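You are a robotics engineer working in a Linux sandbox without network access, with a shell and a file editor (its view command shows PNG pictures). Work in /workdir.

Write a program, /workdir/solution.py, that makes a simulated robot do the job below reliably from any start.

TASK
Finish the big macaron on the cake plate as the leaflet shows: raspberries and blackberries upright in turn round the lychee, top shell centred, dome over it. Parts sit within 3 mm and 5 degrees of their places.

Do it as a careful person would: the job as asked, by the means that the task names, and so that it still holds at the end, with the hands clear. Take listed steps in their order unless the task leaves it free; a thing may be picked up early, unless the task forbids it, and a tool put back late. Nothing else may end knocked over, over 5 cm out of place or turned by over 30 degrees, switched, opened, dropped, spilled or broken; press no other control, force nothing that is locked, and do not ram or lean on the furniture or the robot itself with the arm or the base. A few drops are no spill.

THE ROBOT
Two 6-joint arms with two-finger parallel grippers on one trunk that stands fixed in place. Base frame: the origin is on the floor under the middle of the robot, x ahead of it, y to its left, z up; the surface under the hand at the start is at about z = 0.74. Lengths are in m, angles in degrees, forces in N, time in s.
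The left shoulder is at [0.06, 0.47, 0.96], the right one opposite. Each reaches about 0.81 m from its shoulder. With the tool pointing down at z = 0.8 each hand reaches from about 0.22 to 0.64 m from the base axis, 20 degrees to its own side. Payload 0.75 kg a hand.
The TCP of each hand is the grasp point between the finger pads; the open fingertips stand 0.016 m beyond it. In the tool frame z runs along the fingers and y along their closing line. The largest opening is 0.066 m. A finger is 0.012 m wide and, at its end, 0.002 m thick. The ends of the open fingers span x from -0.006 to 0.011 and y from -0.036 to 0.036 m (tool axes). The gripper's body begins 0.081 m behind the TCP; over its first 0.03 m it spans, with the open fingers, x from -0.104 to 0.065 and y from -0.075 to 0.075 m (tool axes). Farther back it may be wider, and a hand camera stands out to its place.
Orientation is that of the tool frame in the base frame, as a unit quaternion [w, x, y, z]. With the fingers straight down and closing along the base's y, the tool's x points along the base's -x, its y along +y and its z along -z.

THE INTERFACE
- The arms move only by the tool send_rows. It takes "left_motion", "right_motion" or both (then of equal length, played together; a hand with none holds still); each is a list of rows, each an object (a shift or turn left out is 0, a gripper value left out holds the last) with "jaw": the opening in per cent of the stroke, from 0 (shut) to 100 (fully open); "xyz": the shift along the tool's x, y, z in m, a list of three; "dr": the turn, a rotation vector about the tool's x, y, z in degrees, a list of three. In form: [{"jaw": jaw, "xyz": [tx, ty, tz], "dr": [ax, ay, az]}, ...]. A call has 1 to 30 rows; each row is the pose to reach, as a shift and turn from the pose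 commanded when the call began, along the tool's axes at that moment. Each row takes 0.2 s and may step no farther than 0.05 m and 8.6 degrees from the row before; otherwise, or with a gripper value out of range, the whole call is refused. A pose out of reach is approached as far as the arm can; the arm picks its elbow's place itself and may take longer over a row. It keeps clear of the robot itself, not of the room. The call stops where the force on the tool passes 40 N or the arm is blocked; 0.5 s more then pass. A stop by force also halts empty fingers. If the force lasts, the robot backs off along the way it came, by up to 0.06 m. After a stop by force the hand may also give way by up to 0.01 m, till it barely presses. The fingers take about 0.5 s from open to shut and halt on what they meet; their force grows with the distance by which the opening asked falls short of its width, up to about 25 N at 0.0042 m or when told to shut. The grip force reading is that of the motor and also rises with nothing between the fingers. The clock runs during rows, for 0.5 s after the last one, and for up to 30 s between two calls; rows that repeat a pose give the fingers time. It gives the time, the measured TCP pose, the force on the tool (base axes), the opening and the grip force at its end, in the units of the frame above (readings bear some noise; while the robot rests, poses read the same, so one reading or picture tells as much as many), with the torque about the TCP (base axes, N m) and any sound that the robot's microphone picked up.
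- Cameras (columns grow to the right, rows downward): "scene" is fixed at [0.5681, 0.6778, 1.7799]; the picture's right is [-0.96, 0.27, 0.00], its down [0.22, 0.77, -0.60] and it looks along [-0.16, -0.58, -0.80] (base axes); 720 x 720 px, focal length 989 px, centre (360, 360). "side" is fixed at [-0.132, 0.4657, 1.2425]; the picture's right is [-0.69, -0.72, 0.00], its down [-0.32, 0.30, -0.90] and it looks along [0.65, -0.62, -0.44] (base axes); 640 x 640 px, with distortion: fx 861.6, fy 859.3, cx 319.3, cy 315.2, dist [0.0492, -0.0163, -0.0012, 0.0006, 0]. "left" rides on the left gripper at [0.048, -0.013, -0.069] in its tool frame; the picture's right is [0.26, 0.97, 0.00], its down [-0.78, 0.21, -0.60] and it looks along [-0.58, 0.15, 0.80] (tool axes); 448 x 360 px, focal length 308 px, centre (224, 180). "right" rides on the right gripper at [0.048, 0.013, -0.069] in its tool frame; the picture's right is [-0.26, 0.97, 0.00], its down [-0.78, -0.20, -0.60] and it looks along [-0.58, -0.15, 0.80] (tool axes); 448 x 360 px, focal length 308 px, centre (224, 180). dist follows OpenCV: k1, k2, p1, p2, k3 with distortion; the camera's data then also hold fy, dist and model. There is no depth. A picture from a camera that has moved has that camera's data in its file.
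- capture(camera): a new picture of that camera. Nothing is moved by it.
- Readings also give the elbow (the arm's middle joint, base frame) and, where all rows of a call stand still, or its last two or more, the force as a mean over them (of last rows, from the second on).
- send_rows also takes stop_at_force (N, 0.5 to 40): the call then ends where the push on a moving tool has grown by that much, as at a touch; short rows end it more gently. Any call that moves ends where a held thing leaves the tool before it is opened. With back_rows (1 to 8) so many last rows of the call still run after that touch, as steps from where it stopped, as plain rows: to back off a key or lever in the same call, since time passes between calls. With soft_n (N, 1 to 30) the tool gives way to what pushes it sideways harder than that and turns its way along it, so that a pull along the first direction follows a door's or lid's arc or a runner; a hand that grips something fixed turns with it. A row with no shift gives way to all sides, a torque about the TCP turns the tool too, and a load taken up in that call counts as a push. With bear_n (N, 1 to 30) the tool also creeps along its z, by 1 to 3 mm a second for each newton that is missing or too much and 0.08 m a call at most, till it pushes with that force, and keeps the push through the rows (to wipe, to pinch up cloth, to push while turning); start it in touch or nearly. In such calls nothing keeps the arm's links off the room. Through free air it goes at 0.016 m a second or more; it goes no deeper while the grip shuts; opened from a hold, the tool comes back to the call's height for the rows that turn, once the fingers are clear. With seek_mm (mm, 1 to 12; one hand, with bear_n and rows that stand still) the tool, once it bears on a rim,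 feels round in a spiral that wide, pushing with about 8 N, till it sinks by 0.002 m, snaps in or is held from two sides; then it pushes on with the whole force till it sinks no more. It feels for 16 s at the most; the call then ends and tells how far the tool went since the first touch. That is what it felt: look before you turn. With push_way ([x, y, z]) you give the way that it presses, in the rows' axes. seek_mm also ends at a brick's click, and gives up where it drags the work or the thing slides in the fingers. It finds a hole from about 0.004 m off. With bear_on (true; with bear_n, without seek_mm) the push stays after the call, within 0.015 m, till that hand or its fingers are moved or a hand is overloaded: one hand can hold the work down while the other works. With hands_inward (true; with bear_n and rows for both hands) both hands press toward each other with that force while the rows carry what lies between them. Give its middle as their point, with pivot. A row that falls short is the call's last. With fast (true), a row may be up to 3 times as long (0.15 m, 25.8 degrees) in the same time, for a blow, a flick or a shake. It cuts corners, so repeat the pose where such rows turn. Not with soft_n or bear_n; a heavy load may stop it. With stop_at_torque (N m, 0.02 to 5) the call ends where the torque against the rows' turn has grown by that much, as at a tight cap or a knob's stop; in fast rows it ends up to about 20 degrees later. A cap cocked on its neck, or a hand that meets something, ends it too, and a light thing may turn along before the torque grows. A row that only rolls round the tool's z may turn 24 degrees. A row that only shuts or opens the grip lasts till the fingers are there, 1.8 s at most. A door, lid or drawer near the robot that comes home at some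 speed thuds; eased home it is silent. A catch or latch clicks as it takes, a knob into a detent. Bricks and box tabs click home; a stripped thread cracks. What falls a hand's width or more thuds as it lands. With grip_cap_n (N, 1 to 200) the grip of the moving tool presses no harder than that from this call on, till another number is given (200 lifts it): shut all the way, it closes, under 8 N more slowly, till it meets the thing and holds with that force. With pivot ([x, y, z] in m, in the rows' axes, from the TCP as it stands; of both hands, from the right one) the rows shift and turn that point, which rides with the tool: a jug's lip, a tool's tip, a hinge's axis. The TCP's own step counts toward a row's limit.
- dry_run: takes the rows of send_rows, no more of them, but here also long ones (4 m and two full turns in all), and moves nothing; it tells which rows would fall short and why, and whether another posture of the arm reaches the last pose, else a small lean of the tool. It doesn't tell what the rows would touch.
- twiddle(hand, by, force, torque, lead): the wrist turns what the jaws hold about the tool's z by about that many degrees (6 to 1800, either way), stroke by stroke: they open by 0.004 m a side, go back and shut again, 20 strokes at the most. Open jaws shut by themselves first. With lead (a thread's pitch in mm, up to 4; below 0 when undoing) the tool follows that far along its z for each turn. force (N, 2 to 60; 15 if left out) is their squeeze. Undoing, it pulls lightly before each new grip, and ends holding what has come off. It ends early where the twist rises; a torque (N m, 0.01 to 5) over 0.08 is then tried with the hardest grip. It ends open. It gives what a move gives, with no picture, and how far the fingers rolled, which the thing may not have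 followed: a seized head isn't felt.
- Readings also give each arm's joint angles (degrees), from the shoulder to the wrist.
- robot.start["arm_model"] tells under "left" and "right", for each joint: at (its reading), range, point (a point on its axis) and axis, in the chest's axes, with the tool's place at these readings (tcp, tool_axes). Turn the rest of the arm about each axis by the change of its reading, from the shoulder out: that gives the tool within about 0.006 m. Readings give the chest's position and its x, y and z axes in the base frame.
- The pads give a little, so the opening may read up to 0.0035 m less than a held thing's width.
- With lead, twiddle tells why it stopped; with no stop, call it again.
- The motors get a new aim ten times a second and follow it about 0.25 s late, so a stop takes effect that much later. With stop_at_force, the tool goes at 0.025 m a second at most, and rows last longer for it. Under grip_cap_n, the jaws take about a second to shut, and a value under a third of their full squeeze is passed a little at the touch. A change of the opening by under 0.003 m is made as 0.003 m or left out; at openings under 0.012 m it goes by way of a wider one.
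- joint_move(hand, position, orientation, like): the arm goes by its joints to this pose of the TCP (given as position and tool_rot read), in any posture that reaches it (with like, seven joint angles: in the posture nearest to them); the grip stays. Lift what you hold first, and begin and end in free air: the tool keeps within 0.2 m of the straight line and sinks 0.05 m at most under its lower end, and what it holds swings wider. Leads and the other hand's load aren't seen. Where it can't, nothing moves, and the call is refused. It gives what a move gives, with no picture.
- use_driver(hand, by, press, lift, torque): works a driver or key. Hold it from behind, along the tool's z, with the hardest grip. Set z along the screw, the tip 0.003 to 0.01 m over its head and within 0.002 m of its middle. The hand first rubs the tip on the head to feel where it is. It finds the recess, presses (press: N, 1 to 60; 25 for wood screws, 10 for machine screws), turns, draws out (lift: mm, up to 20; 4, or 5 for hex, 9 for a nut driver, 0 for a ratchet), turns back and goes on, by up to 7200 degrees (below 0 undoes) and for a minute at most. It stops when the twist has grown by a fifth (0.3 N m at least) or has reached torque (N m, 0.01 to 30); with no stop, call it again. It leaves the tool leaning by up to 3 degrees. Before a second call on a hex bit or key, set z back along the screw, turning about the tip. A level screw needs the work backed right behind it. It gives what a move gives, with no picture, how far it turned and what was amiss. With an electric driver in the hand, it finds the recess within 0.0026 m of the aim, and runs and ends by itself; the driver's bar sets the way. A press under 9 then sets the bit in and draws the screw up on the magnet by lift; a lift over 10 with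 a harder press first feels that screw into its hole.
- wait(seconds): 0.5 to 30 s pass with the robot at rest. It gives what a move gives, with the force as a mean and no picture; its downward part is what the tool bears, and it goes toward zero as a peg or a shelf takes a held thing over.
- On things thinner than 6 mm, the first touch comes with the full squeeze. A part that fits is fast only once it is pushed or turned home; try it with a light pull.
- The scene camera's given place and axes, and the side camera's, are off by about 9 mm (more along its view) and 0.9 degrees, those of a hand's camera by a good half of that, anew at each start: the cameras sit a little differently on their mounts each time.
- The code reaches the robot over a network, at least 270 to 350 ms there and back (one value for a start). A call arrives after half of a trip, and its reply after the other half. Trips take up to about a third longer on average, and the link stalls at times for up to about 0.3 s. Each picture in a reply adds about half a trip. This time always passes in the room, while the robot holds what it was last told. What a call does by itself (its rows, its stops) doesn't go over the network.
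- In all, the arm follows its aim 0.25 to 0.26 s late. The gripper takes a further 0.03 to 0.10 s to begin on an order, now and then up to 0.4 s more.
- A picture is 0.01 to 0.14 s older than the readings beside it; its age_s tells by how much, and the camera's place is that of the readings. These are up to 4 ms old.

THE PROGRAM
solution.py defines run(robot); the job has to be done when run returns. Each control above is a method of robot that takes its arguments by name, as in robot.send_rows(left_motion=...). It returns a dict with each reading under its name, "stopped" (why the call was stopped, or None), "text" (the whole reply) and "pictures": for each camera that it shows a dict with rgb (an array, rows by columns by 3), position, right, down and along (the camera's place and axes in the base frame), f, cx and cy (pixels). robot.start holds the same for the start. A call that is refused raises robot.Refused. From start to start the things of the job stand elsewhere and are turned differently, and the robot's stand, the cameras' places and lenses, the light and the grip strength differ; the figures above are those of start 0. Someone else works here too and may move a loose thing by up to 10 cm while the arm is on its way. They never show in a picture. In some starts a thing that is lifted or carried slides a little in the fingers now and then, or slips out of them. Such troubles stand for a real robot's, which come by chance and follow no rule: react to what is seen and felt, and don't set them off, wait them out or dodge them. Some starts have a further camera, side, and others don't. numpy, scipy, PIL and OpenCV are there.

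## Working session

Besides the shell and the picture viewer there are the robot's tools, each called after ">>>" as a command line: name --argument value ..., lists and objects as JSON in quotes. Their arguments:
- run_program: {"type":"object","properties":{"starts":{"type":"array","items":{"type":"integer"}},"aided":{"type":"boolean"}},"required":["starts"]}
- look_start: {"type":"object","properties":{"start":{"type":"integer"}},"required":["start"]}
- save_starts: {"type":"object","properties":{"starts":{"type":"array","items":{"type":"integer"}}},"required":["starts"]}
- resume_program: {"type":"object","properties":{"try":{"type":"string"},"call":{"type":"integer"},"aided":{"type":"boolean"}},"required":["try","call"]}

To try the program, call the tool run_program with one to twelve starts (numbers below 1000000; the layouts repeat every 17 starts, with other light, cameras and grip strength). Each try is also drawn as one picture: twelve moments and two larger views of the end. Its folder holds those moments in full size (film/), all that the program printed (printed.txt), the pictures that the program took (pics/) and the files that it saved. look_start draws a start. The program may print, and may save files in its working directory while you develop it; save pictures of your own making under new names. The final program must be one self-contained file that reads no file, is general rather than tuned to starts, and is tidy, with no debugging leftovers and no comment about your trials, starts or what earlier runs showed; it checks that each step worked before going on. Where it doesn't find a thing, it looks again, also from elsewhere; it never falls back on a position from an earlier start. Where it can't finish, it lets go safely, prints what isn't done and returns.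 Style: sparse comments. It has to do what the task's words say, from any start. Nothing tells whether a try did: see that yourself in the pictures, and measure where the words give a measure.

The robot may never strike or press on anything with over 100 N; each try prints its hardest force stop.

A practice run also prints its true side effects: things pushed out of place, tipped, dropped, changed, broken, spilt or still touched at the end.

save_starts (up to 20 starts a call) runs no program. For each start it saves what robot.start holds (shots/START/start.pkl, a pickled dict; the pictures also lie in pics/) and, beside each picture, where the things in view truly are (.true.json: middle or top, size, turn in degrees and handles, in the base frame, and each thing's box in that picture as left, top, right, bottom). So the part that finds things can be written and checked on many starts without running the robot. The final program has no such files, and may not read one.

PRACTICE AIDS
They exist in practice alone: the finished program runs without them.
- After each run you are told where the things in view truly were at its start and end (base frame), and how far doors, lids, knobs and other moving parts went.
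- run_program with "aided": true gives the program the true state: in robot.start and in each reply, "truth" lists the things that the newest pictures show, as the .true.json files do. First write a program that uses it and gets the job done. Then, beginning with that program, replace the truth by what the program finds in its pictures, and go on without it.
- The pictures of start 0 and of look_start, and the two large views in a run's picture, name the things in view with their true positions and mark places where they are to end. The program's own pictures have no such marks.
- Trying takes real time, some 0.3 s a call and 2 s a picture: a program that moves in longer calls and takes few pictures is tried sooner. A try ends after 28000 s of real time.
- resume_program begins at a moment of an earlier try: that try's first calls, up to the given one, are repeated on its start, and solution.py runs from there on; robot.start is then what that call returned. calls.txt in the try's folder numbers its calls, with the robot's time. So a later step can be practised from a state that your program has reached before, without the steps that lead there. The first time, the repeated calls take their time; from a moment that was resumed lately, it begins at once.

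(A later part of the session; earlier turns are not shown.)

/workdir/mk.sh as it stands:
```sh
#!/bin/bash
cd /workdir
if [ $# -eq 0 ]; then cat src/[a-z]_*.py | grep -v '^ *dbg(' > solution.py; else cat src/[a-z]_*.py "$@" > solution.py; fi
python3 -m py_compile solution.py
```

```bash
cd /workdir && sed -n 60,108p src/c_x_berry.py; sed -n 1,16p src/d_arm.py; cat src/e_table.py
```

```text
        n = min(6, int(reach / MM * 1.5))
        steps = [(i, j) for i in range(-n, n + 1) for j in range(-n, n + 1) if i * i + j * j <= n * n + 1]
        guesses = []
        for roll in range(0, 360, 8):
            spin = turn(UP * rad(roll))
            allowed = np.flatnonzero(np.einsum("nij,ij->n", turns, (self.axes @ spin).T @ R) > 0.99 + 2 * np.cos(rad(most)))
            if not len(allowed):
                continue
            turned = cv2.warpAffine(self.pattern, cv2.getRotationMatrix2D((48, 48), roll, 1), self.pattern.shape)
            cuts = np.array([np.roll(turned, (-2 * j, -2 * i), (0, 1))[CORE].ravel() for i, j in steps])
            scores = cuts @ patterns[allowed].T
            scores /= np.sqrt((cuts ** 2 @ masks[allowed].T + 1) * (patterns[allowed] ** 2).sum(1))
            for k in np.argsort(-scores.max(0))[:3]:
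                shift = spin @ [*steps[scores[:, k].argmax()], 0] / 1.5
                guesses.append((scores[:, k].max(), spin @ turns[allowed[k]], shift))
        return [guess[1:] for guess in sorted(guesses, key=lambda guess: -guess[0])]

    def refine(self, turned, shift, rounds):
        """Improves a guess; the support is the share of the pattern that the drawing explains."""
        for left in range(rounds, -1, -1):
            shadings, inside = draw_berry(turned, shift, self.distance)
            mask = inside & self.shown
            if mask.sum() < 500:
                return Match(self.centre, np.eye(3))
            shadings, seen = detail(shadings, mask, 1.1)[mask], detail(self.pattern, mask, 0.3)[mask]
            weights = np.linalg.lstsq(shadings, seen, rcond=None)[0]
            miss = seen - shadings @ weights
            if left:
                nudges = np.diag([0.25, 0.25, 3, 0.035, 0.035, 0.035])
                drawn = np.dstack([draw_berry(turn(x[3:]) @ turned, shift + x[:3], self.distance)[0] @ weights
                                   for x in np.vstack([nudges, -nudges])])
                J = detail(drawn[..., :6] - drawn[..., 6:], mask, 1.1)[mask] / 2
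                step = nudges @ np.linalg.solve(J.T @ J + np.diag([1, 1, 30, 1, 1, 1]), J.T @ miss)
                turned, shift = turn(step[3:]) @ turned, shift + step[:3]
        R = self.axes @ turned
        return Match(self.centre + (self.axes @ shift - R[:, 2] * 10) * MM, R, mask.sum() / inside.sum(),
                     1 - miss.var() / (seen.var() + 1e-9))

    def pose(self, reach, R=np.eye(3), most=180):
        """The berry within reach of the patch's middle and turned from R by at most so many degrees."""
        chosen = []
        for turned, shift in self.guesses(reach, R, most):
            if len(chosen) < 16 and all(norm(turn_of(turned @ other.T)) > 0.2 for other, _ in chosen):
                chosen.append((turned, shift))
        chosen.sort(key=lambda guess: -self.refine(*guess, 0).support)
        return max((self.refine(*guess, 2) for guess in chosen[:3]),
                   key=lambda match: match.support * match.seen ** 0.5 + 0.02 * match.R[2, 2])


CAMERA_P = np.array([47.8, -12.6, -69.0]) * MM
CAMERA_R = tidy([[0.256, -0.77575, -0.57678], [0.96667, 0.2054, 0.15275], [0.0, -0.59667, 0.8025]])
# Silhouette lines of a finger in the tool frame (mm): start, direction, sampled stretch, outward side.
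FINGER_LINES = [((-1.6, 0.05, 16.7), (9.9, 0, 0), (0.15, 0.85, 10), 1),
                ((-1.6, 0.05, 16.7), (-0.356, 0.098, -1), (2, 45, 24), -1),
                ((8.27, 1.86, 16.7), (0.203, 0.437, -1), (2, 35, 24), 1)]
MOUNT_SPREAD = np.array([4, 3, 5, 0.35, 0.35, 0.35])
JOINT_SPREAD = np.array([0.6, 0.7, 0.7, 1.5, 0.8, 3.0])
# A part in the hand: its centre and axes in the tool frame.
Load = namedtuple("Load", "kind centre R")


class Trouble(Exception):
    """A step did not work out."""


# Seats on the plate: eight wells, then the lychee's well, the top shell's place and the dome's.
SEATS = np.vstack([WELLS + UP * 0.030, np.outer([0.030, 0.051, 0.010], UP)])
CENTRE, TOP, COVER = 8, 9, 10
STOCK = {SHELL: 1, DOME: 1, RASPBERRY: 4, BLACKBERRY: 4, LYCHEE: 1}
FIELD, FIELD_HALF, FIELD_STEP = np.array([0.5, -0.05]), 0.5, 0.004
LEAFLET_WIDTH, LEAFLET_TOP, LEAFLET_SLOPE = 0.42, 1.005, 0.506


def level(R):
    return turn(UP * rad(bearing(R[:, 0])))


def outside(a, b):
    """Signed distance to the corner where both a and b are negative."""
    return np.hypot(np.maximum(a, 0), np.maximum(b, 0)) + np.minimum(np.maximum(a, b), 0)


class Table:
    """The map of what stands on the table."""

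    def __init__(self):
        self.plate = self.dish = self.leaflet = self.wood = None
        self.loose, self.seated = [], {}

    def parts(self):
        return self.loose + list(self.seated.values())

    def things(self):
        return self.parts() + ([self.plate] if self.plate else [])

    def lacking(self):
        """The kinds of which not all parts are on the map."""
        return [kind for kind, count in STOCK.items() if sum(part.kind is kind for part in self.parts()) < count]

    def seat(self, k):
        return self.plate.p + self.plate.R @ SEATS[k]

    def on_plate(self, p, radius=PLATE.radius):
        return self.plate is not None and gap(p, self.plate.p) < radius

    def on_cream(self, p):
        return self.on_plate(p, 0.047)

    def riders(self):
        return [part for part in self.parts() if self.on_plate(part.p)]

    def move_plate(self, p, R):
        for part in self.riders():
            part.p = p + R @ self.plate.R.T @ (part.p - self.plate.p)
        self.plate.p, self.plate.R = p, R

    def beyond_dish(self, points):
        """How far the points lie outside the dish, seen from above."""
        if self.dish is None:
            return np.ones(len(points))
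        return outside(*(np.abs((points - self.dish.p) @ self.dish.R)[:, :2].T - 0.071)) - 0.014

    def floor(self, kind, p):
        """The height at which a thing at p stands."""
        if kind.grip is None:
            return TABLE
        if not self.on_plate(p):
            return DISH_FLOOR if self.beyond_dish(p[None])[0] < 0 else TABLE
        if kind not in FRUIT:
            return self.seat(TOP if kind is SHELL else COVER)[2]
        return WELL_FLOOR + 0.002 if self.on_cream(p) else TABLE + (0.017 if self.on_plate(p, 0.062) else 0.010)

    def headroom(self, kind, p):
        """How much higher than usual a part at p is taken, so that the fingertips stay above the cream."""
        return max(0.0, CREAM_TOP + 0.002 - p[2] - kind.grip.low) if self.on_cream(p) else 0.0

    def before_leaflet(self, points):
        """Distance from the points to the leaflet, negative behind its face."""
        if self.leaflet is None:
            return np.ones(len(points))
        ahead, aside, height = ((points - self.leaflet.p) @ self.leaflet.R).T
        return np.max([(LEAFLET_SLOPE * height - ahead) / np.hypot(1, LEAFLET_SLOPE),
                       np.abs(aside) - LEAFLET_WIDTH / 2, points[:, 2] - LEAFLET_TOP], axis=0)

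    def room(self, points, gripped=None):
        """The least distance from the points to anything, beyond the margin which that thing needs."""
        x, y, z = points.T
        beyond = self.beyond_dish(points)
        room = min(z.min() - TABLE - 0.003, self.before_leaflet(points).min() - 0.008,
                   np.maximum(x - TRUNK_FRONT, z - TRUNK_TOP).min() - 0.012, np.maximum(y + 0.51, z - 0.83).min(),
                   outside(beyond, z - DISH_FLOOR).min() - 0.003,
                   outside(np.abs(beyond + 0.002) - 0.002, z - TABLE - 0.011).min() - 0.002)
        for thing in self.things():
            kind = thing.kind
            low = points[z < thing.p[2] + kind.height + 0.03] - thing.p
            r, height = norm(low[:, :2], axis=1), low[:, 2]
            if not len(r) or r.min() > kind.radius + 0.04:
                continue
            margin = 0.0 if thing is gripped or self.on_plate(thing.p) else 0.003 + 0.1 * kind.radius
            for radius, top, rounding in kind.solids[int(thing is gripped):]:
                room = min(room, outside(r - radius + rounding, height - top + rounding).min() - rounding - margin)
        return room

    def bare(self, p, radius):
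        """Whether the table top was seen to be empty all round p."""
        column, row = np.int32((p[:2] - FIELD + FIELD_HALF) / FIELD_STEP)
        n = int(radius / FIELD_STEP)
        return n <= min(row, column) and self.wood[row - n:row + n + 1, column - n:column + n + 1].mean() > 0.85

    def read_ground(self, views):
        """Maps the bare table top and the leaflet's foot, a straight border with paper behind it."""
        wood, seen, borders = 0, 0, []
        for view in views:
            colours = (ramp(view.rg + view.gb, -0.22, -0.12) * ramp(np.abs(view.rg), 0.16, 0.1) * ramp(view.green, 0.3, 0.5),
                       PLATE.colour(view) * ramp(view.green, 0.7, 0.95))
            (near, valid, grid), (paper, _, _) = (view.from_above(colour, FIELD, FIELD_HALF, TABLE, FIELD_STEP)
                                                  for colour in colours)
            wood, seen = wood + near, seen + valid
            borders.append(np.roll(near, 2, 1) * np.roll(paper, -2, 1))
        self.wood, border = wood / np.maximum(seen, 0.5), np.max(borders, axis=0)
        for thing in filter(None, (self.dish, self.plate)):
            border[norm(grid[..., :2] - thing.p[:2], axis=-1) < 1.25 * thing.kind.blob] = 0
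        evidence = np.float32(border * ramp(grid[..., 0], 0.95, 0.8) - np.roll(self.wood, -8, 1))
        best, middle = 0.08, (len(border) - 1) / 2
        for yaw in range(-30, 31):
            turned = cv2.warpAffine(evidence, cv2.getRotationMatrix2D((middle, middle), yaw, 1), evidence.shape)
            score = cv2.blur(turned, (3, int(LEAFLET_WIDTH / FIELD_STEP)), borderType=cv2.BORDER_CONSTANT) * LEAFLET_WIDTH
            if score.max() > best:
                best, R = score.max(), turn(UP * rad(yaw))
                row, column = np.unravel_index(score.argmax(), score.shape)
                self.leaflet = Thing(None, at(FIELD, TABLE) + R @ [column - middle, row - middle, 0] * FIELD_STEP, R)
        dbg('leaflet', best, self.leaflet and (self.leaflet.p, bearing(self.leaflet.R[:, 0])))

    def stood(self, view, kind, p):
        """A thing that was sighted at p, moved along the line of sight till it stands on the floor there."""
        z = self.floor(kind, p)
        return Thing(kind, at(view.slide(p + UP * kind.middle, z + kind.middle), z))

    def candidates(self, views, kind):
        """Sightings of one kind over all views, the most trustworthy first."""
        z = TABLE + 0.002 * (kind.grip is not None)
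        found = [(match.merit() * view.scale(match.p) ** 0.3, view, match) for view in views
                 for match in view.find(kind, view.middle(), 0.45, z, 0.005, 14 if kind in FRUIT else 4)]
        things = [Thing(kind, match.p if kind is SHELL else self.stood(view, kind, match.p).p, level(match.R))
                  for _, view, match in sorted(found, key=lambda entry: -entry[0])]
        return [thing for thing in things
                if self.before_leaflet(thing.p[None])[0] > -0.01 and TRUNK_FRONT < thing.p[0] and -0.56 < thing.p[1] < 0.4]

    def read(self, views):
        """Draws the map anew from pictures; what lies on the plate rides along with it."""
        self.loose = [part for part in self.loose if self.on_plate(part.p)]
        for again in (False, True):
            plate = next(iter(self.candidates(views, PLATE)), None)
            if plate and self.plate:
                self.move_plate(plate.p, self.plate.R)
            self.plate = self.plate or plate
            dishes = [dish for dish in self.candidates(views, DISH) if not self.on_plate(dish.p, 0.12)]
            self.dish = next(iter(dishes), self.dish)
            if not again:
                self.read_ground(views)
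        for kind in self.lacking():
            for thing in self.candidates(views, kind):
                if kind in self.lacking() and all(gap(thing.p, other.p) > other.kind.radius + 0.007 for other in self.things()):
                    self.loose.append(thing)

    def fit_plate(self, view, search=False, rise=0.0003, lean=0.1, drift=0.02):
        """The plate's pose from its rim, the cream's edge and the empty wells."""
        view = view.without(self.parts())
        body = [PLATE.outlines[0], CREAM_EDGE]
        wells = [edge for k, edge in enumerate(WELL_EDGES) if k not in self.seated]
        match = view.fit(body, self.plate.p, self.plate.R, 0.02 if search else 0.005, rise, lean, drift=drift)
        yaws = np.arange(-20, 21, 5) if search and len(wells) > 1 else [0]
        return max((view.fit(body + wells, match.p, turn(UP * rad(yaw)) @ match.R, 0.002, rise, lean,
                             3 if search else 0.5, drift) for yaw in yaws), key=Match.merit)

    def track_plate(self, view, held=None, search=False, drift=0.02):
        """Puts the plate's place right, if the view shows it. Through the dome's glass the top shell tells it."""
        if TOP in self.seated and any(part and part.kind is DOME for part in self.riders() + [held]):
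            shell = copy.copy(SHELL.outlines[0])
            shell.points = (self.seated[TOP].points() - self.plate.p) @ self.plate.R
            match = view.fit([shell], self.plate.p, self.plate.R, 0.02 if search else 0.005, 0.0003, drift=drift)
        else:
            match = self.fit_plate(view.without([held] if held else []), search, drift=drift)
        dbg(' plate', (match.p - self.plate.p) * 1e3, bearing((match.R @ self.plate.R.T)[:, 0]), match.seen, match.support)
        if match.good(0.08):
            self.move_plate(at(match.p, TABLE), level(match.R))
        return match.good(0.08)

    def sight(self, view, thing, half=0.0, most=20):
        """The part as the view shows it, within half of its place and most degrees of its turn, or None."""
        kind, z = thing.kind, thing.p[2]
        view = view.without(other for other in self.parts()
                            if other is not thing and norm(other.centre() - view.p) < norm(thing.centre() - view.p))
        starts = [thing] + [Thing(kind, p, thing.R) for p in (view.blobs(kind, thing.p, half, z, 3) if half else [])]
        if kind is LYCHEE and self.on_cream(thing.p):
            if angle((view.p - thing.p) / norm(view.p - thing.p), UP) > 28:
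                return thing
            match = view.scan(LYCHEE_ON_CREAM, thing.p, 0.0035)
            dbg(' scan', (match.p - thing.p) * 1e3, match.seen, match.support)
            return match.thing(kind) if match.support > 0.35 else None
        match = Match(thing.p, thing.R)
        if kind not in BERRIES or not self.on_cream(thing.p):
            match = max((view.fit(kind.outlines, start.base(), thing.R, 0.004, 0.004, 2 * (kind is SHELL))
                         for start in starts), key=Match.merit)
        seen = match.thing(kind) if match.good() else None
        if seen and kind is not SHELL:
            seen.p = view.settle(kind, seen.p, z)
        dbg(' outline', kind.name, seen and (seen.p - thing.p) * 1e3, (match.p[2] - z) * 1e3, match.seen, match.support, seen and view.coloured(kind, seen.p))
        for start in ([seen] if seen else starts[:2]) if kind in BERRIES else []:
            pattern = BerryPatch(view, start.centre()).pose(0.0015 if seen else 0.004, thing.R, most)
            dbg(' pattern', kind.name, (pattern.thing(kind).p - thing.p) * 1e3, pattern.thing(kind).lean(), pattern.seen, pattern.support, view.coloured(kind, pattern.thing(kind).p))
            if pattern.support > 0.3:
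                place = at(view.slide(pattern.thing(kind).centre(), z + kind.middle), z)
                seen = Thing(kind, seen.p if seen else place, pattern.R)
                break
        near = seen and norm(seen.p - thing.p) < half + 0.006
        return seen if near and view.coloured(kind, seen.p) > 0.3 else None

    def find_strays(self, view):
        """Adds the parts that lie on the plate or right beside it but are not on the map."""
        for kind in self.lacking():
            z = self.floor(kind, self.plate.p)
            for p in view.without(self.riders()).blobs(kind, self.plate.p, PLATE.radius + 0.012, z, 5):
                seen = kind in self.lacking() and self.sight(view, self.stood(view, kind, p), 0, 180)
                if seen and all(norm(seen.centre() - other.centre()) > 0.015 for other in self.parts()):
                    self.loose.append(seen)
```

```bash
cd /workdir && cat src/f_plan.py; cat dev/dbg.py
```

```text
HOVER = 0.028
# How much wider than a part the jaws may stand to take it, and what that costs.
APPROACHES = ((0.018, 0), (0.012, 1.5), (0.007, 4))
TILTS = (0, 6, 12, 17, 22, 26, 30, 34, 38, 42, 46, 50)
RIGHTING_TILTS = sorted(range(-46, 57, 6), key=abs)
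LEANING, LYING = 10, 40

# A place to put a part: a seat on the plate, or a resting place on the way.
Goal = namedtuple("Goal", "p seat cost", defaults=(None, 0.0))
# How the tool stands over a part, and how much wider than the part the jaws are.
Stance = namedtuple("Stance", "cost yaw tilt spare", defaults=(0, 0, 0))
# One pick and one put by one arm.
Leg = namedtuple("Leg", "cost arm thing pick goal put", defaults=(None,) * 5)


def watch_offset(R, hover):
    """From where a part is looked at: above it and drawn back along the fingers."""
    return UP * hover - at(R[:, 2], 0) * min(hover, HOVER) * 1.2


def cheapest(options):
    return min(options, key=lambda option: option.cost)


class Planner:
    """Chooses arm, tilt and yaw for moving a part, given the map as it is now."""

    def __init__(self, table, arms):
        self.table, self.arms, self.known = table, arms, {}

    def stance_at(self, arm, thing, p, yaw, tilt, picking):
        """What it costs to take or leave the thing at p with the tool standing so."""
        grip, R = thing.kind.grip, facing(yaw, tilt)
        hover = HOVER if picking else grip.hover
        tool = p + UP * self.table.headroom(thing.kind, p) - R @ grip.base(tilt)
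        postures = []
        for offset in (UP * 0, UP * hover / 2, UP * hover, watch_offset(R, hover)):
            postures.append(arm.joints_for(tool + offset, R, exact=False))
            if postures[-1] is None:
                return Stance(np.inf)
        there, target = copy.copy(self.table), Thing(thing.kind, p)
        there.loose = [other for other in there.loose if other is not thing] + [target]
        wrist, elbow = min(q[4] for q in postures), postures[0][2]
        cost = 2 * ramp(wrist, rad(35), rad(10)) ** 2 + (1.5 if picking else 3) * ramp(elbow, rad(65), rad(25)) ** 2
        for spare, extra in APPROACHES if picking else ((grip.release, 0),):
            room = min(there.room(arm.outline(q, grip.width + spare), target) for q in postures)
            if room >= 0:
                return Stance(cost + extra + 2 * ramp(room, 0.004, 0) ** 2, yaw, tilt, spare)
        return Stance(np.inf)

    def stance(self, arm, thing, p, tilt, picking, axis=UP):
        """The cheapest stance at this tilt; the jaws close across the part's axis."""
        key = (arm.side, id(thing), tuple(p), tilt, picking, tuple(axis))
            yaws = bearing(p - arm.chain.shoulder) + np.arange(-150, 151, 6)
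            skews = np.abs([facing(yaw)[:, 1] @ axis for yaw in yaws])
            costs = ((yaws - yaws.mean()) / 70) ** 2 * (1 + abs(tilt) / 20) + (skews / 0.12) ** 2
            best = Stance(np.inf)
            for cost, yaw in sorted(zip(costs[skews < 0.4], yaws[skews < 0.4])):
                if cost >= best.cost:
                    break
                option = self.stance_at(arm, thing, p, yaw, tilt, picking)
                best = cheapest([best, option._replace(cost=option.cost + cost)])
            self.known[key] = best

    def leg(self, thing, source, goals, limit=np.inf):
        """The cheapest way to take the thing, standing or leaning like source, and set it upright at a goal."""
        leaning = source.lean() > LEANING
        axis, best = source.R[:, 2] if leaning else UP, Leg(limit)
        goals = [goal for goal in goals if all(other is thing or gap(other.p, goal.p) > other.kind.radius
                                               + thing.kind.radius for other in self.table.loose)]
        for tilt, arm in itertools.product(RIGHTING_TILTS if leaning else TILTS, self.arms):
            if (tilt / 17) ** 2 >= best.cost:
                break
            pick = self.stance(arm, thing, source.p, tilt, True, axis)
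            for put_tilt, goal in itertools.product(RIGHTING_TILTS if leaning else [tilt], goals):
                left = angle(facing(0, put_tilt) @ facing(pick.yaw, tilt).T @ axis, UP)
                cost = pick.cost + (max(abs(tilt), abs(put_tilt)) / 17) ** 2 + (left / 6) ** 2 + goal.cost
                if cost < best.cost and left < (27 if goal.seat is None else 12):
                    put = self.stance(arm, thing, goal.p, put_tilt, False)
                    best = cheapest([best, Leg(cost + put.cost, arm, thing, pick, goal, put)])
        return best if best.arm else Leg(np.inf)

    def resting_places(self, thing):
        """Free places where a part can wait, the nearest first: in the dish if it fits, else on the table."""
        table, kind, goals = self.table, thing.kind, []
        if kind in FRUIT and table.dish:
            spots = itertools.product(np.linspace(-0.054, 0.054, 5), repeat=2)
            goals += [Goal(at(table.dish.p + table.dish.R @ [x, y, 0], DISH_FLOOR), cost=2.5) for x, y in spots]
        spots = [np.array([x, y, TABLE]) for x in np.arange(0.26, 0.6, 0.04) for y in np.arange(-0.38, 0.15, 0.04)]
        goals += [Goal(spot, cost=8.0) for spot in spots if table.bare(spot, kind.radius + 0.025)]
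        others = [other for other in table.things() if other is not thing]
        return sorted((goal for goal in goals if gap(goal.p, thing.p) > 0.04
                       and all(gap(goal.p, other.p) > other.kind.radius + kind.radius + 0.016 for other in others)),
                      key=lambda goal: gap(goal.p, thing.p))

    def next_leg(self, things, goals):
        """The first leg of the cheapest way to get one of the things to one of the goals."""
        for thing in things:
            if thing.lean() > LYING:
                return self.righting_leg(thing)
        best = Leg(np.inf)
        for thing in things:
            best = cheapest([best, self.leg(thing, thing, goals, best.cost)])
        total = best.cost
        for thing in things:
            def stretch(place):
                return sum(max(0.55, min(max(gap(arm.chain.shoulder, p) for p in (place.p, end)) for arm in self.arms))
                           for end in (thing.p, goals[0].p))

            places = sorted(self.resting_places(thing), key=stretch) if total > 2.5 else []
            for cost in sorted({place.cost for place in places}):
                for place in [place for place in places if place.cost == cost][:3]:
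                    first = self.leg(thing, thing, [place], total)
                    second = self.leg(thing, Thing(thing.kind, place.p), goals, total - first.cost) if first.arm else first
                    if first.cost + second.cost < total:
                        best, total = first, first.cost + second.cost
        return best

    def righting_leg(self, berry):
        """Stands a lying berry up, or else lays it down where and as one of the hands can do that."""
        places = sorted(self.resting_places(berry),
                        key=lambda place: min(abs(gap(place.p, arm.chain.shoulder) - 0.47) for arm in self.arms))
        places = [place for cost in {place.cost for place in places} for place in [p for p in places if p.cost == cost][:6]]
        best = self.leg(berry, berry, ([] if self.table.on_plate(berry.p) else [Goal(berry.p)]) + places)
        for place, arm, way in itertools.product(places if best.arm is None else [], self.arms, (0, 180)):
            head = bearing(place.p - arm.chain.shoulder) + way
            laid = Thing(berry.kind, place.p, turn(UP * rad(head)) @ turn([0, rad(115), 0]))
            second = self.leg(berry, laid, [Goal(place.p)], best.cost)
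            for carrier, tilt in itertools.product(self.arms if second.arm else [], TILTS):
                pick = self.stance(carrier, berry, berry.p, tilt, True, berry.R[:, 2])
                put = self.stance_at(carrier, berry, place.p, pick.yaw + head - bearing(berry.R[:, 2]), tilt, False)
                cost = pick.cost + put.cost + (tilt / 17) ** 2 + second.cost
                best = cheapest([best, Leg(cost, carrier, berry, pick, place, put)])
        return best

    def way_back(self, leg):
        """A leg that sets the part in the hand down again: where it was taken, or else beside the plate."""
        for place in self.resting_places(leg.thing) if self.table.on_plate(leg.thing.p) else []:
            put = self.stance(leg.arm, leg.thing, place.p, leg.put.tilt, False)
            if put.cost < 8:
                return leg._replace(goal=place, put=put)
        return leg._replace(goal=Goal(leg.thing.p), put=leg.pick)

    def clearance(self, arm, q, width):
        """The room that the hand and its load have in a posture."""
        points = arm.outline(q, width)
        if arm.load:
            load = arm.carried(q)
            points = np.vstack([points, load.kind.hull @ load.R.T + load.base()])
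        return self.table.room(points)

    def route(self, arm, goal, width):
        """Joint waypoints to the goal posture, no higher than it takes to keep clear of everything."""
        ends = [(arm.pose(q)[0], self.clearance(arm, q, width)) for q in (arm.q, goal)]
        best = (-0.004, None)
        for rise in (0, 0.015, 0.03, 0.05, 0.07, 0.1, 0.13, 0.17, 0.22):
            z = min(p[2] for p, _ in ends) + rise
            path, slack = [arm.q, arm.raised(arm.q, z), arm.raised(goal, z), goal], np.inf
            for a, b in zip(path, path[1:]):
                for q in np.linspace(a, b, int(np.abs(b - a).max() / rad(2)) + 2):
                    wanted = min(0.012, *(near + 0.15 * norm(arm.pose(q)[0] - p) for p, near in ends))
                    slack = min(slack, self.clearance(arm, q, width) - wanted)
            if slack > best[0]:
                best = (slack, [b for a, b in zip(path, path[1:]) if np.abs(b - a).max() > 1e-6])
            if slack > -0.001:
                break
        if best[1] is None:
            raise Trouble(f"no clear way for the {arm.side} arm")
        return best[1]

    def viewpoint(self, target, options):
        """The first of the options (arm, aside, tilt, distance) that aims a camera at the target from free air."""
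        for arm, aside, tilt, distance in options:
            offset, axes = arm.camera_on_tool(arm.mount)
            R = facing(bearing(target - arm.chain.shoulder) + aside, tilt)
            q = arm.joints_for(target - R @ (offset + axes[:, 2] * distance), R)
            if q is not None and self.clearance(arm, q, STROKE) > 0.025:
                return arm, q
        return None, None

    def lookout(self, leg, view):
        """A posture near the goal from which much of the plate shows past the wide part in the hand."""
        arm, kind, best = leg.arm, leg.thing.kind, (-np.inf, None)
        for tilt, back, aside, rise in itertools.product({leg.put.tilt, 0}, (0, 0.04, 0.08), (0, -0.05, 0.05), (0, 0.03)):
            R, shift = facing(leg.put.yaw, tilt), turn(UP * rad(leg.put.yaw)) @ [-back, aside, rise]
            q = arm.joints_for(leg.goal.p + UP * (kind.middle + kind.grip.hover) + shift - R @ arm.load.centre, R)
            if q is not None and self.clearance(arm, q, arm.width) > 0.012:
                trial = copy.copy(view)
                trial.motors = q - arm.joint_error
                trial = arm.place_camera(trial).without([arm.carried(q)] + self.table.parts())
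                merit = trial.shows(self.table.plate.points()).mean() - 1.5 * norm(shift) - abs(tilt - leg.put.tilt) / 300
                best = max(best, (merit, q), key=lambda option: option[0])
        return best[1]



# ---- development wrapper
import pickle, traceback
np.set_printoptions(precision=4, suppress=True, linewidth=200)
class Tap:
    def __init__(s, robot):
        s.r = robot; s.start = robot.start; s.Refused = robot.Refused; s.log = []; s.truth = robot.start.get('truth'); s.t = 0
    def __getattr__(s, name):
        f = getattr(s.r, name)
        def call(**kw):
            try: r = f(**kw)
            except s.Refused as e:
                s.log.append((name, kw, ('refused', str(e)))); raise
            r2 = dict(r)
            if r.get('pictures'):
                r2['pictures'] = {k: dict(p, rgb=cv2.imencode('.png', p['rgb'])[1]) for k, p in r['pictures'].items()}
            s.log.append((name, kw, r2))
            if r.get('truth'): s.truth = r['truth']
            s.t = r.get('time_s', s.t)
            return r
        return call
MOVES = []; DBG = []; REPLAY = False
def dbg(*a):
    line = f'[{len(TAP.log)} {TAP.t:.0f}s] ' + ' '.join(f'{x:.4g}' if isinstance(x, float) else str(x) for x in a); DBG.append(line)
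    if REPLAY: print(line)
def truth_report():
    T = TAP.truth or []; P = [t for t in T if t['name'] == 'cake plate']
    if not P: return ''
    c = np.array(P[0]['centre']); out = []
    for t in T:
        d = np.array(t['centre']) - c
        if t is not P[0] and np.hypot(*d[:2]) < .06:
            k = min(range(9), key=lambda k: gap(turn(UP * rad(P[0]['yaw'])) @ SEATS[k], d))
            out.append('%s %.1f t%s z%.0f' % (t['name'][:4], 1e3 * gap(turn(UP * rad(P[0]['yaw'])) @ SEATS[k], d), t['tilt'], t['foot_top_z'][0] * 1e3))
    return '; '.join(out)
_follow = Arm.follow
def follow(self, goals, *a, **k):
    q0 = self.q; d0 = self.drag.copy(); _follow(self, goals, *a, **k)
    MOVES.append(dict(side=self.side, q0=q0, goals=goals, q=self.q, drag=d0, drag1=self.drag.copy(), miss=self.pose(goals[-1])[0] - self.pose()[0], n=len(self.robot.log)))
Arm.follow = follow
SNAPS = []; RELS = []
def RELEASE(arm, point, target):
    if TAP.truth: arm.look()
    RELS.append(dict(n=len(TAP.log), kind=arm.load.kind.name, est=arm.where(point), target=target.copy(), tool=arm.pose(), side=arm.side, plate=snap_thing(JOB.table.plate), seat=JOB.leg.goal.seat, motors=arm.motors))
    return ''
def snap_thing(t): return t and (t.kind and t.kind.name, (t.centre if isinstance(t, Load) else t.p).copy(), t.R.copy())
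_look = Arm.look
def look(self):
    import sys
    v = _look(self); T = JOB.table; f = sys._getframe(1)
    SNAPS.append(dict(n=len(TAP.log), side=self.side, tag=f.f_code.co_name, p=v.p.copy(), R=v.R.copy(), wood=self.wood[1], motors=self.motors.copy(), width=self.width,
                      je=self.joint_error.copy(), mount=self.mount.copy(), lift=self.lift, tool=self.pose(), load=snap_thing(self.load),
                      plate=snap_thing(T.plate), dish=snap_thing(T.dish), loose=[snap_thing(t) for t in T.loose], seated={k: snap_thing(t) for k, t in T.seated.items()}))
    return v
Arm.look = look
_init = Job.__init__
def init(self, robot):
    global JOB
    JOB = self; _init(self, robot)
Job.__init__ = init
_run = run
def run(robot):
    global TAP
    TAP = tap = Tap(robot)
    try: _run(tap)
    except Exception: print(traceback.format_exc()[-700:])
    if not REPLAY: open('dbg.txt', 'w').write('\n'.join(DBG))
    print('|'.join(l for l in DBG if 'TROUBLE' in l)[:600])
    print('calls', len(tap.log), 'pics', sum(l[0] == 'capture' for l in tap.log), 'time', tap.t)
    if not REPLAY: pickle.dump(dict(start=robot.start, log=tap.log, moves=MOVES, snaps=SNAPS, rels=RELS), open('log.pkl', 'wb'))
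```

```bash
cd /workdir && cat src/g_job.py
```

```text
SURVEY_BEARINGS = {"left": (28, 45, 62), "right": (62, 45, 26, 5)}
# The sweeps of a search: shift of the bearings, reach, height and tilt of the hands.
SWEEPS = ((0, 0.3, 1.0, -3), (8, 0.3, 0.98, -24), (-6, 0.36, 0.97, 6))
# How far from its seat (mm) and from upright (degrees) a part may be seen before it is placed again.
PLAY = {RASPBERRY: (3.2, 7), BLACKBERRY: (3.2, 7), LYCHEE: (2.1, 5), SHELL: (2.0, 3.5), DOME: (2.2, 5)}
MOST_MOVES, MOST_TROUBLES = 50, 10


class Job:
    """Builds the macaron part by part, and maps the table afresh whenever a step goes wrong."""

    def __init__(self, robot):
        self.arms = [Arm(robot, side) for side in ("left", "right")]
        self.table = Table()
        self.courses, self.leg = [], None
        self.placings = [0] * len(SEATS)

    def planner(self):
        return Planner(self.table, self.arms)

    def nearest(self, p):
        return sorted(self.arms, key=lambda arm: gap(arm.chain.shoulder, p))

    def station(self, arm, inward, reach=0.3, z=1.0, tilt=-3):
        yaw = -inward * arm.mirror[1]
        return arm.solve(at(arm.chain.shoulder + turn(UP * rad(yaw))[:, 0] * reach, z), facing(yaw, tilt))

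    def go(self, arm, goal, width=None):
        path = self.planner().route(arm, goal, max(arm.width, width or 0))
        if path:
            arm.follow(path, width=width)

    def park(self, arm):
        if not arm.parked:
            self.go(arm, self.station(arm, 5, 0.27, tilt=0))
            arm.parked = True

    def travel(self, arm, goal, width=None):
        """Moves an arm through free air, after the other one has made way."""
        for other in self.arms:
            if other is not arm:
                self.park(other)
        arm.parked = False
        self.go(arm, goal, width)

    def sweep(self, shift, reach, z, tilt):
        """Pictures of the whole table from both hands."""
        views = []
        for arm in self.arms:
            for inward in SURVEY_BEARINGS[arm.side]:
                self.travel(arm, self.station(arm, inward + shift, reach, z, tilt), STROKE)
                views.append(arm.look())
        return views

    def look_from(self, target, options):
        arm, q = self.planner().viewpoint(target, options)
        if arm is None:
            return []
        self.travel(arm, q, STROKE)
        return [arm.look()]

    def look_at(self, arm, thing, aside=0, tilt=0, distance=0.22):
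        """A picture of a thing, as nearly from that side as the arm's reach allows."""
        return self.look_from(thing.p + UP * 0.02, [
            (arm, aside * share, tilt + more, distance + farther)
            for farther, more, share in itertools.product((0, 0.04, 0.08, 0.14), (0, 8, 16, 24), (1, 0.5))])

    def look_down(self, aside):
        """A picture of the plate, as nearly from straight above as a hand can get."""
        plate, riders = self.table.plate, self.table.riders()
        covered = any(part.kind is DOME for part in riders)
        target, distance = plate.p + UP * (0.06 if covered else 0.035), 0.24 if covered else 0.17
        turns = (0, 50, -50) if covered else (0, 50, -50, 100, -100, 140, -140)
        return self.look_from(target, [
            (arm, aside + more, tilt, distance + farther) for tilt, farther, more, arm
            in itertools.product((-22, -13, 0, 12, 24), (0, 0.04), turns, self.nearest(plate.p))])

    def read(self, views):
        self.table.read([view.arm.place_camera(view) for view in views])
        dbg('map', [(t.kind.name[:4], (t.p * 1e3).round().astype(int).tolist()) for t in self.table.things() + [self.table.dish] if t])

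    def note_landmarks(self, view):
        for kind in BERRIES:
            for match in view.find(kind, self.table.dish.p, 0.13, DISH_FLOOR, rise=0.01):
                if match.merit() > 0.6 and match.seen > 0.9:
                    view.arm.note(view, kind, match.p + UP * kind.middle, DISH_FLOOR + kind.middle, 0.025)
        for rough in view.find(PLATE, self.table.plate.p, 0.12, TABLE, rise=0.01, most=2)[:1]:
            scratch = Table()
            scratch.plate = Thing(PLATE, rough.p, rough.R)
            match = scratch.fit_plate(view, search=True, rise=0.003, lean=3)
            dbg('  plate', match.p, match.seen, match.support, np.degrees(turn_of(match.R)))
            if match.seen > 0.7 and match.support > 0.7:
                for point in ring(8) * 0.06 + UP * 0.025:
                    view.arm.note(view, PLATE, match.p + match.R @ point, TABLE + 0.025, 0.015)

    def calibrate(self, arm):
        """Looks at the dish and the plate from several sides to find the errors of the arm's readings."""
        near, far = sorted((self.table.dish, self.table.plate), key=lambda thing: gap(thing.p, arm.chain.shoulder))
        views = []
        for thing, aside, tilt, distance in ((near, 0, 5, 0.3), (near, 35, 0, 0.24), (near, -35, 0, 0.24),
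                                             (near, 0, 22, 0.22), (near, 0, 0, 0.19), (far, 0, 10, 0.25)):
            for view in self.look_at(arm, thing, aside, tilt, distance):
                views.append(view)
                self.note_landmarks(view)
                if arm.sightings:
                    arm.calibrate_joints()
                    dbg('cal', arm.side, len(arm.sightings), len(arm.landmarks), np.degrees(arm.joint_error), arm.lift * 1e3)
        if len({sighting[1] for sighting in arm.sightings}) < 3:
            raise Trouble(f"the {arm.side} camera saw too little to be calibrated")
        return views

    def align_arms(self, views):
        """Sets the two shoulder joints' zeros so that both hands see the plate and the dish in one place."""
        views = [view.arm.place_camera(view) for view in views]
        rows, misses = list(np.eye(2) * 0.002 / rad(0.6)), [0, 0]
        for kind in (PLATE, DISH):
            seen = [self.table.candidates([view for view in views if view.arm is arm], kind) for arm in self.arms]
            if all(seen) and gap(seen[0][0].p, seen[1][0].p) < 0.028:
                p = seen[0][0].p
                levers = [np.cross(arm.chain.axes[0], p - arm.chain.shoulder)[:2] for arm in self.arms]
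                rows += list(np.c_[levers[0], -levers[1]])
                misses += list((seen[1][0].p - p)[:2])
        for arm, change in zip(self.arms, np.linalg.lstsq(np.array(rows), np.array(misses), rcond=None)[0]):
            arm.joint_error[0] += change
        dbg('align', np.array(misses) * 1e3, [np.degrees(arm.joint_error[0]) for arm in self.arms])

    def prepare(self):
        """Finds the things, calibrates both arms on them and lays down the order of the work."""
        table = self.table
        for arm in self.arms[::-1]:
            arm.swing(self.station(arm, 5, 0.27, tilt=0))
            arm.parked = True
        views = self.sweep(*SWEEPS[0])
        for arm in self.arms:
            own = [view for view in views if view.arm is arm]
            for inward in (30, 45, 15):
                self.travel(arm, self.station(arm, inward, tilt=-20), 0.036)
                if arm.calibrate_mount(own[-2:] + [arm.look()]):
                    break
            else:
                raise Trouble(f"the {arm.side} camera doesn't see its fingers")
        self.read(views)
        for sweep in SWEEPS[1:]:
            if not (table.plate and table.dish):
                views += self.sweep(*sweep)
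                self.read(views)
        if not (table.plate and table.dish):
            raise Trouble("the cake plate or the fruit dish can't be found")
        for arm in self.arms[::-1]:
            views += self.calibrate(arm)
        self.align_arms(views)
        self.read(views)
        self.review()
        outward = bearing(table.plate.p - self.nearest(table.plate.p)[0].chain.shoulder)
        first = int(abs(wrap(bearing(table.plate.R[:, 0]) - outward, 90)) > 22.5)
        self.courses = [(RASPBERRY, range(first, 8, 2)), (BLACKBERRY, range(1 - first, 8, 2)),
                        (LYCHEE, [CENTRE]), (SHELL, [TOP]), (DOME, [COVER])]

    def review(self):
        """Maps the table afresh, and looks again from elsewhere while a part is missing."""
        table, views = self.table, []
        for sweep, aside in zip(SWEEPS, (0, 35, -35)):
            views += self.sweep(*sweep)
            self.read(views)
            if any(part.kind in FRUIT for part in table.loose) or table.lacking():
                views += self.look_at(self.nearest(table.dish.p)[0], table.dish, aside, -8)
                self.read(views)
            if self.inspect() and not table.lacking():
                return
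        raise Trouble("not found: " + (", ".join(kind.name for kind in table.lacking()) or PLATE.name))

    def sits(self, view, k):
        """Whether the view shows the part of seat k upright and in its place."""
        part = self.table.seated[k]
        seen = self.table.sight(view, part, 0.008, 180)
        if seen is None:
            return False
        part.p, part.R = seen.p, seen.R
        offset, lean = PLAY[part.kind]
        offset = max(offset, min(3.0, offset + 0.3 * (self.placings[k] - 1)))
        dbg('  sits', k, part.kind.name, gap(part.p, self.table.seat(k)) * 1e3, part.lean())
        return gap(part.p, self.table.seat(k)) < offset * MM and part.lean() < lean

    def inspect(self):
        """Checks the plate from above; parts that don't sit right count as loose again. False if it isn't seen."""
        table = self.table
        widest = max([LYCHEE.radius] + [part.kind.radius for part in table.riders()])
        doubtful = [k for k, part in table.seated.items() if widest in (LYCHEE.radius, part.kind.radius)]
        views = []
        for aside in (0, 30, -30):
            for view in self.look_down(aside):
                if table.track_plate(view, search=True):
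                    views.append(view)
                    doubtful = [k for k in doubtful if not self.sits(view, k)]
            if views and not doubtful:
                break
        if not views:
            return False
        for k in doubtful:
            table.loose.append(table.seated.pop(k))
            dbg('TROUBLE unseated', k)
        for part in [part for part in table.loose if table.on_plate(part.p)]:
            part.p = at(part.p, table.floor(part.kind, part.p))
            seen = next(filter(None, (table.sight(view, part, 0.008, 180) for view in views[::-1])), None)
            if seen:
                part.p, part.R = seen.p, seen.R
            else:
                table.loose.remove(part)
        for view in views[::-1]:
            table.find_strays(view)
        dbg('TRUTH', truth_report())
        return True

    def locate(self, view, thing, half=0.0, most=20):
        """Puts a part's place on the map right from a close view; False if it isn't seen there."""
        if self.table.on_plate(thing.p):
            self.table.track_plate(view, drift=0.003)
        seen = self.table.sight(view, thing, half, most)
        if seen:
            thing.p, thing.R = seen.p, seen.R
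        return seen is not None

    def grasp(self, leg, R, base):
        """Closes the jaws on the part; the view of it in the fingers if it is held well, else they open again."""
        arm, thing, grip = leg.arm, leg.thing, leg.thing.kind.grip
        if not self.locate(arm.look(), thing):
            raise Trouble(f"the {thing.kind.name} isn't between the fingers")
        rise = self.table.headroom(thing.kind, thing.p)
        arm.bring(base, thing.p + UP * (rise + 0.3 * MM if rise else -0.3 * MM), R, 1.0 * MM, 1.2 * MM)
        arm.set_jaws(0, grip.force)
        view = arm.look()
        if not self.locate(view, thing):
            across = arm.pose()[1][:, 1]
            thing.p = thing.p + across * (across @ (arm.where(base) - thing.p))
        miss = arm.where(base) - thing.p - UP * rise
        dbg(' closed', arm.width, miss * 1e3, thing.lean())
        if abs(arm.width - grip.width) < 0.005 and norm(miss) < 0.2 * grip.width:
            return view
        arm.set_jaws(grip.width + leg.pick.spare)
        return None

    def pick(self, leg):
        """Takes the part and lifts it; None if it turns out to lean otherwise than was planned for."""
        arm, thing, kind, table = leg.arm, leg.thing, leg.thing.kind, self.table
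        R, base = facing(leg.pick.yaw, leg.pick.tilt), kind.grip.base(leg.pick.tilt)
        axis = thing.R[:, 2] if thing.lean() > LEANING else UP
        self.travel(arm, arm.solve(thing.p + watch_offset(R, HOVER) - R @ base, R), kind.grip.width + leg.pick.spare)
        if not self.locate(arm.look(), thing, 0.015, 180):
            raise Trouble(f"the {kind.name} isn't where it was")
        if angle(thing.R[:, 2], axis) > LEANING + 2:
            return None
        low = thing.p + UP * (table.headroom(kind, thing.p) + 0.002)
        arm.follow(arm.line(base, R, thing.p + UP * HOVER, low), 0.6)
        view = self.grasp(leg, R, base) or self.grasp(leg, R, base)
        if view is None:
            raise Trouble(f"the {kind.name} wasn't caught")
        arm.hold(thing)
        table.loose.remove(thing)
        rise = kind.grip.hover if kind is DOME and table.on_plate(thing.p) else HOVER
        arm.follow(arm.line(arm.load.centre, R, thing.centre(), thing.centre() + UP * rise)[1:], 0.6)
        return view

    def check_load(self, arm, view):
        """Makes sure of the part in the fingers, which may have slid down in them."""
        held = arm.carried()
        kind = held.kind
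        if arm.width < kind.grip.width - 0.006:
            raise Trouble(f"the {kind.name} has slipped out")
        sideways, lean = (0.002, 2) if kind is SHELL else (0.0002, 0)
        match = max((view.fit(kind.outlines, held.base() - UP * slide, held.R, 0.002, 0.003, lean, drift=sideways)
                     for slide in (0, 0.003, 0.006)), key=lambda match: match.merit() - 15 * norm(match.p - held.base()))
        dbg(' in hand', (match.p - held.base()) * 1e3, match.seen, match.support, arm.width)
        if match.good(0.3) and (kind is SHELL or match.p[2] < held.base()[2] - MM):
            arm.hold(match.thing(kind))

    def aim(self, leg, first):
        """Looks at the load and at its goal, and tells where that is."""
        arm, goal = leg.arm, leg.goal
        view = arm.look()
        self.check_load(arm, view)
        if goal.seat is not None:
            if not self.table.track_plate(view, arm.carried(), drift=0.02 if first else 0.002) and first:
                raise Trouble("the plate isn't where it was")
            return self.table.seat(goal.seat)
        view = view.without([arm.carried()])
        if first and any(view.blobs(kind, goal.p, 0.022, goal.p[2]) for kind in BERRIES if leg.thing.kind in FRUIT):
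            raise Trouble("the resting place is taken")
        return goal.p

    def put(self, leg, view=None):
        """Sets the part in the hand down at its goal, and draws the hand back to where it sees it."""
        arm, goal, kind, table = leg.arm, leg.goal, leg.thing.kind, self.table
        R, grip = facing(leg.put.yaw, leg.put.tilt), kind.grip
        if kind not in FRUIT:
            R = turn(np.cross(R @ arm.load.R[:, 2], UP)) @ R

        def foot():
            return arm.load.centre - R.T @ UP * kind.middle

        q = self.planner().lookout(leg, view) if goal.seat == TOP else None
        self.travel(arm, arm.solve(goal.p + watch_offset(R, grip.hover) - R @ foot(), R) if q is None else q)
        target = self.aim(leg, True)
        way = arm.line(foot(), R, target + UP * grip.hover, target + UP * 0.009)
        arm.follow((way[:1] if q is None else self.planner().route(arm, way[0], arm.width)) + way[1:], 0.6)
        target = self.aim(leg, False)
        held = Thing(kind, target, R @ arm.load.R)
        tips = (hand_points(arm.width) - foot()) @ R[2]
        drop = max(grip.drop + max(0, target[2] - held.points()[:, 2].min()),
                   (CREAM_TOP + 0.0022 if table.on_cream(target) else target[2] + 0.003) - target[2] - tips.min())
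        arm.bring(foot(), target + UP * drop, R, 0.7 * MM, 1.3 * MM)
        point = foot()
        thing = Thing(kind, at(arm.where(point), target[2]), held.R if kind in BERRIES else np.eye(3))
        dbg(' down', (arm.where(point) - target) * 1e3, drop * 1e3, RELEASE(arm, point, target))
        arm.set_jaws(arm.width + grip.release)
        arm.load = None
        if goal.seat is None:
            table.loose.append(thing)
        else:
            table.seated[goal.seat] = thing
            self.placings[goal.seat] += 1
        arm.follow(arm.line(point, R, target + UP * drop, target + UP * HOVER)[1:]
                   + [arm.solve(target + watch_offset(R, HOVER) - R @ point, R)], 0.6)
        return thing

    def choose(self, kind, seats):
        """The next leg towards filling the seats; what lies in the way on the plate is set aside first."""
        table, planner = self.table, self.planner()
        leg = planner.next_leg([part for part in table.loose if part.kind is kind], [Goal(table.seat(k), k) for k in seats])
        for part in sorted(table.loose, key=lambda part: -part.kind.height):
            if leg.arm is None and table.on_plate(part.p):
                leg = (planner.righting_leg(part) if part.lean() > LYING
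                       else planner.leg(part, part, planner.resting_places(part)[:20]))
        if leg.arm is None:
            raise Trouble(f"no {kind.name} can be brought to the plate")
        dbg('plan', leg.cost, leg.arm.side, leg.thing.kind.name, leg.thing.p, round(leg.thing.lean()), 'pick', np.round(leg.pick, 3), 'put', np.round(leg.put, 3), 'seat', leg.goal.seat, leg.goal.p)
        return leg

    def serve(self, kind, seats):
        """Moves one part towards the free seats and checks how it has come to rest."""
        table = self.table
        self.leg = leg = self.choose(kind, [k for k in seats if k not in table.seated])
        view = self.pick(leg)
        if view is None:
            return
        part = self.put(leg, view)
        if leg.goal.seat is None:
            if not self.locate(leg.arm.look(), part, 0.015, 180):
                raise Trouble(f"the {part.kind.name} isn't where it was put")
            return
        if any(k not in table.seated for k in seats):
            view = leg.arm.look()
            if table.track_plate(view) and self.sits(view, leg.goal.seat):
                return
        if not self.inspect() or table.lacking():
            raise Trouble(f"the {kind.name} isn't to be seen on the plate")

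    def withdraw(self):
        """Lifts the hands clear after a failed step, and sets down what they still hold."""
        for arm in self.arms:
            if arm.parked:
                continue
            if arm.load is None and arm.width < BERRY_GRIP.width + 0.003:
                arm.set_jaws(BERRY_GRIP.width + BERRY_GRIP.release)
            z = arm.pose()[0][2]
            top = 0.96 if arm.load and arm.load.kind is DOME else 0.87
            arm.follow([arm.raised(arm.q, height) for height in np.arange(z, max(top, z + 0.02), 0.03) + 0.03], 0.6)
            arm.swing(arm.q)
            if arm.load and arm.width < arm.load.kind.grip.width - 0.006:
                arm.load = None
            if arm.load:
                self.put(self.planner().way_back(self.leg))

    def let_go(self, arm):
        """The last resort: lowers the part in the hand onto whatever is under it."""
        if arm.load is None:
            return
        for _ in range(20):
            (p, R), room = arm.pose(), self.planner().clearance(arm, arm.q, arm.width)
            if room < MM:
                break
            arm.follow([arm.solve(p - UP * min(0.03, room + MM), R)], 0.5)
        arm.set_jaws(arm.width + arm.load.kind.grip.release)
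        arm.load = None
        arm.follow([arm.raised(arm.q, arm.pose()[0][2] + 0.04)], 0.6)

    def undone(self):
        return [(kind, seats) for kind, seats in self.courses if any(k not in self.table.seated for k in seats)]

    def work(self):
        troubles, upset = [], False
        for _ in range(MOST_MOVES):
            try:
                if upset:
                    self.withdraw()
                if not self.courses:
                    self.prepare()
                elif upset:
                    self.review()
                upset = False
                if not self.undone():
                    break
                self.serve(*self.undone()[0])
            except Trouble as trouble:
                dbg('TROUBLE', trouble)
                troubles.append(str(trouble))
                upset = True
                if len(troubles) >= MOST_TROUBLES or troubles[-3:] == [str(trouble)] * 3:
                    break
        self.finish(troubles[-1] if upset else None)

    def finish(self, trouble):
        """Leaves the hands empty and clear, and tells what isn't done."""
        steps = [self.withdraw] if trouble else []
        steps += [functools.partial(self.let_go, arm) for arm in self.arms]
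        for step in steps + [functools.partial(self.park, arm) for arm in self.arms]:
            try:
                step()
            except Trouble as more:
                print(f"While clearing the hands: {more}.")
        left = [kind.name for kind, _ in self.undone()] if self.courses else ["everything"]
        if left or trouble:
            print(f"Not done: {', '.join(left) or 'the last check'}" + (f" ({trouble})." if trouble else "."))
        else:
            print("The macaron is finished and under its dome.")


def run(robot):
    Job(robot).work()
```

```bash
cd /workdir && ./mk.sh dev/dbg.py && ls runs | tail -5
```

```text
012_start9
013_start10
013_start14
013_start4
013_start9
```

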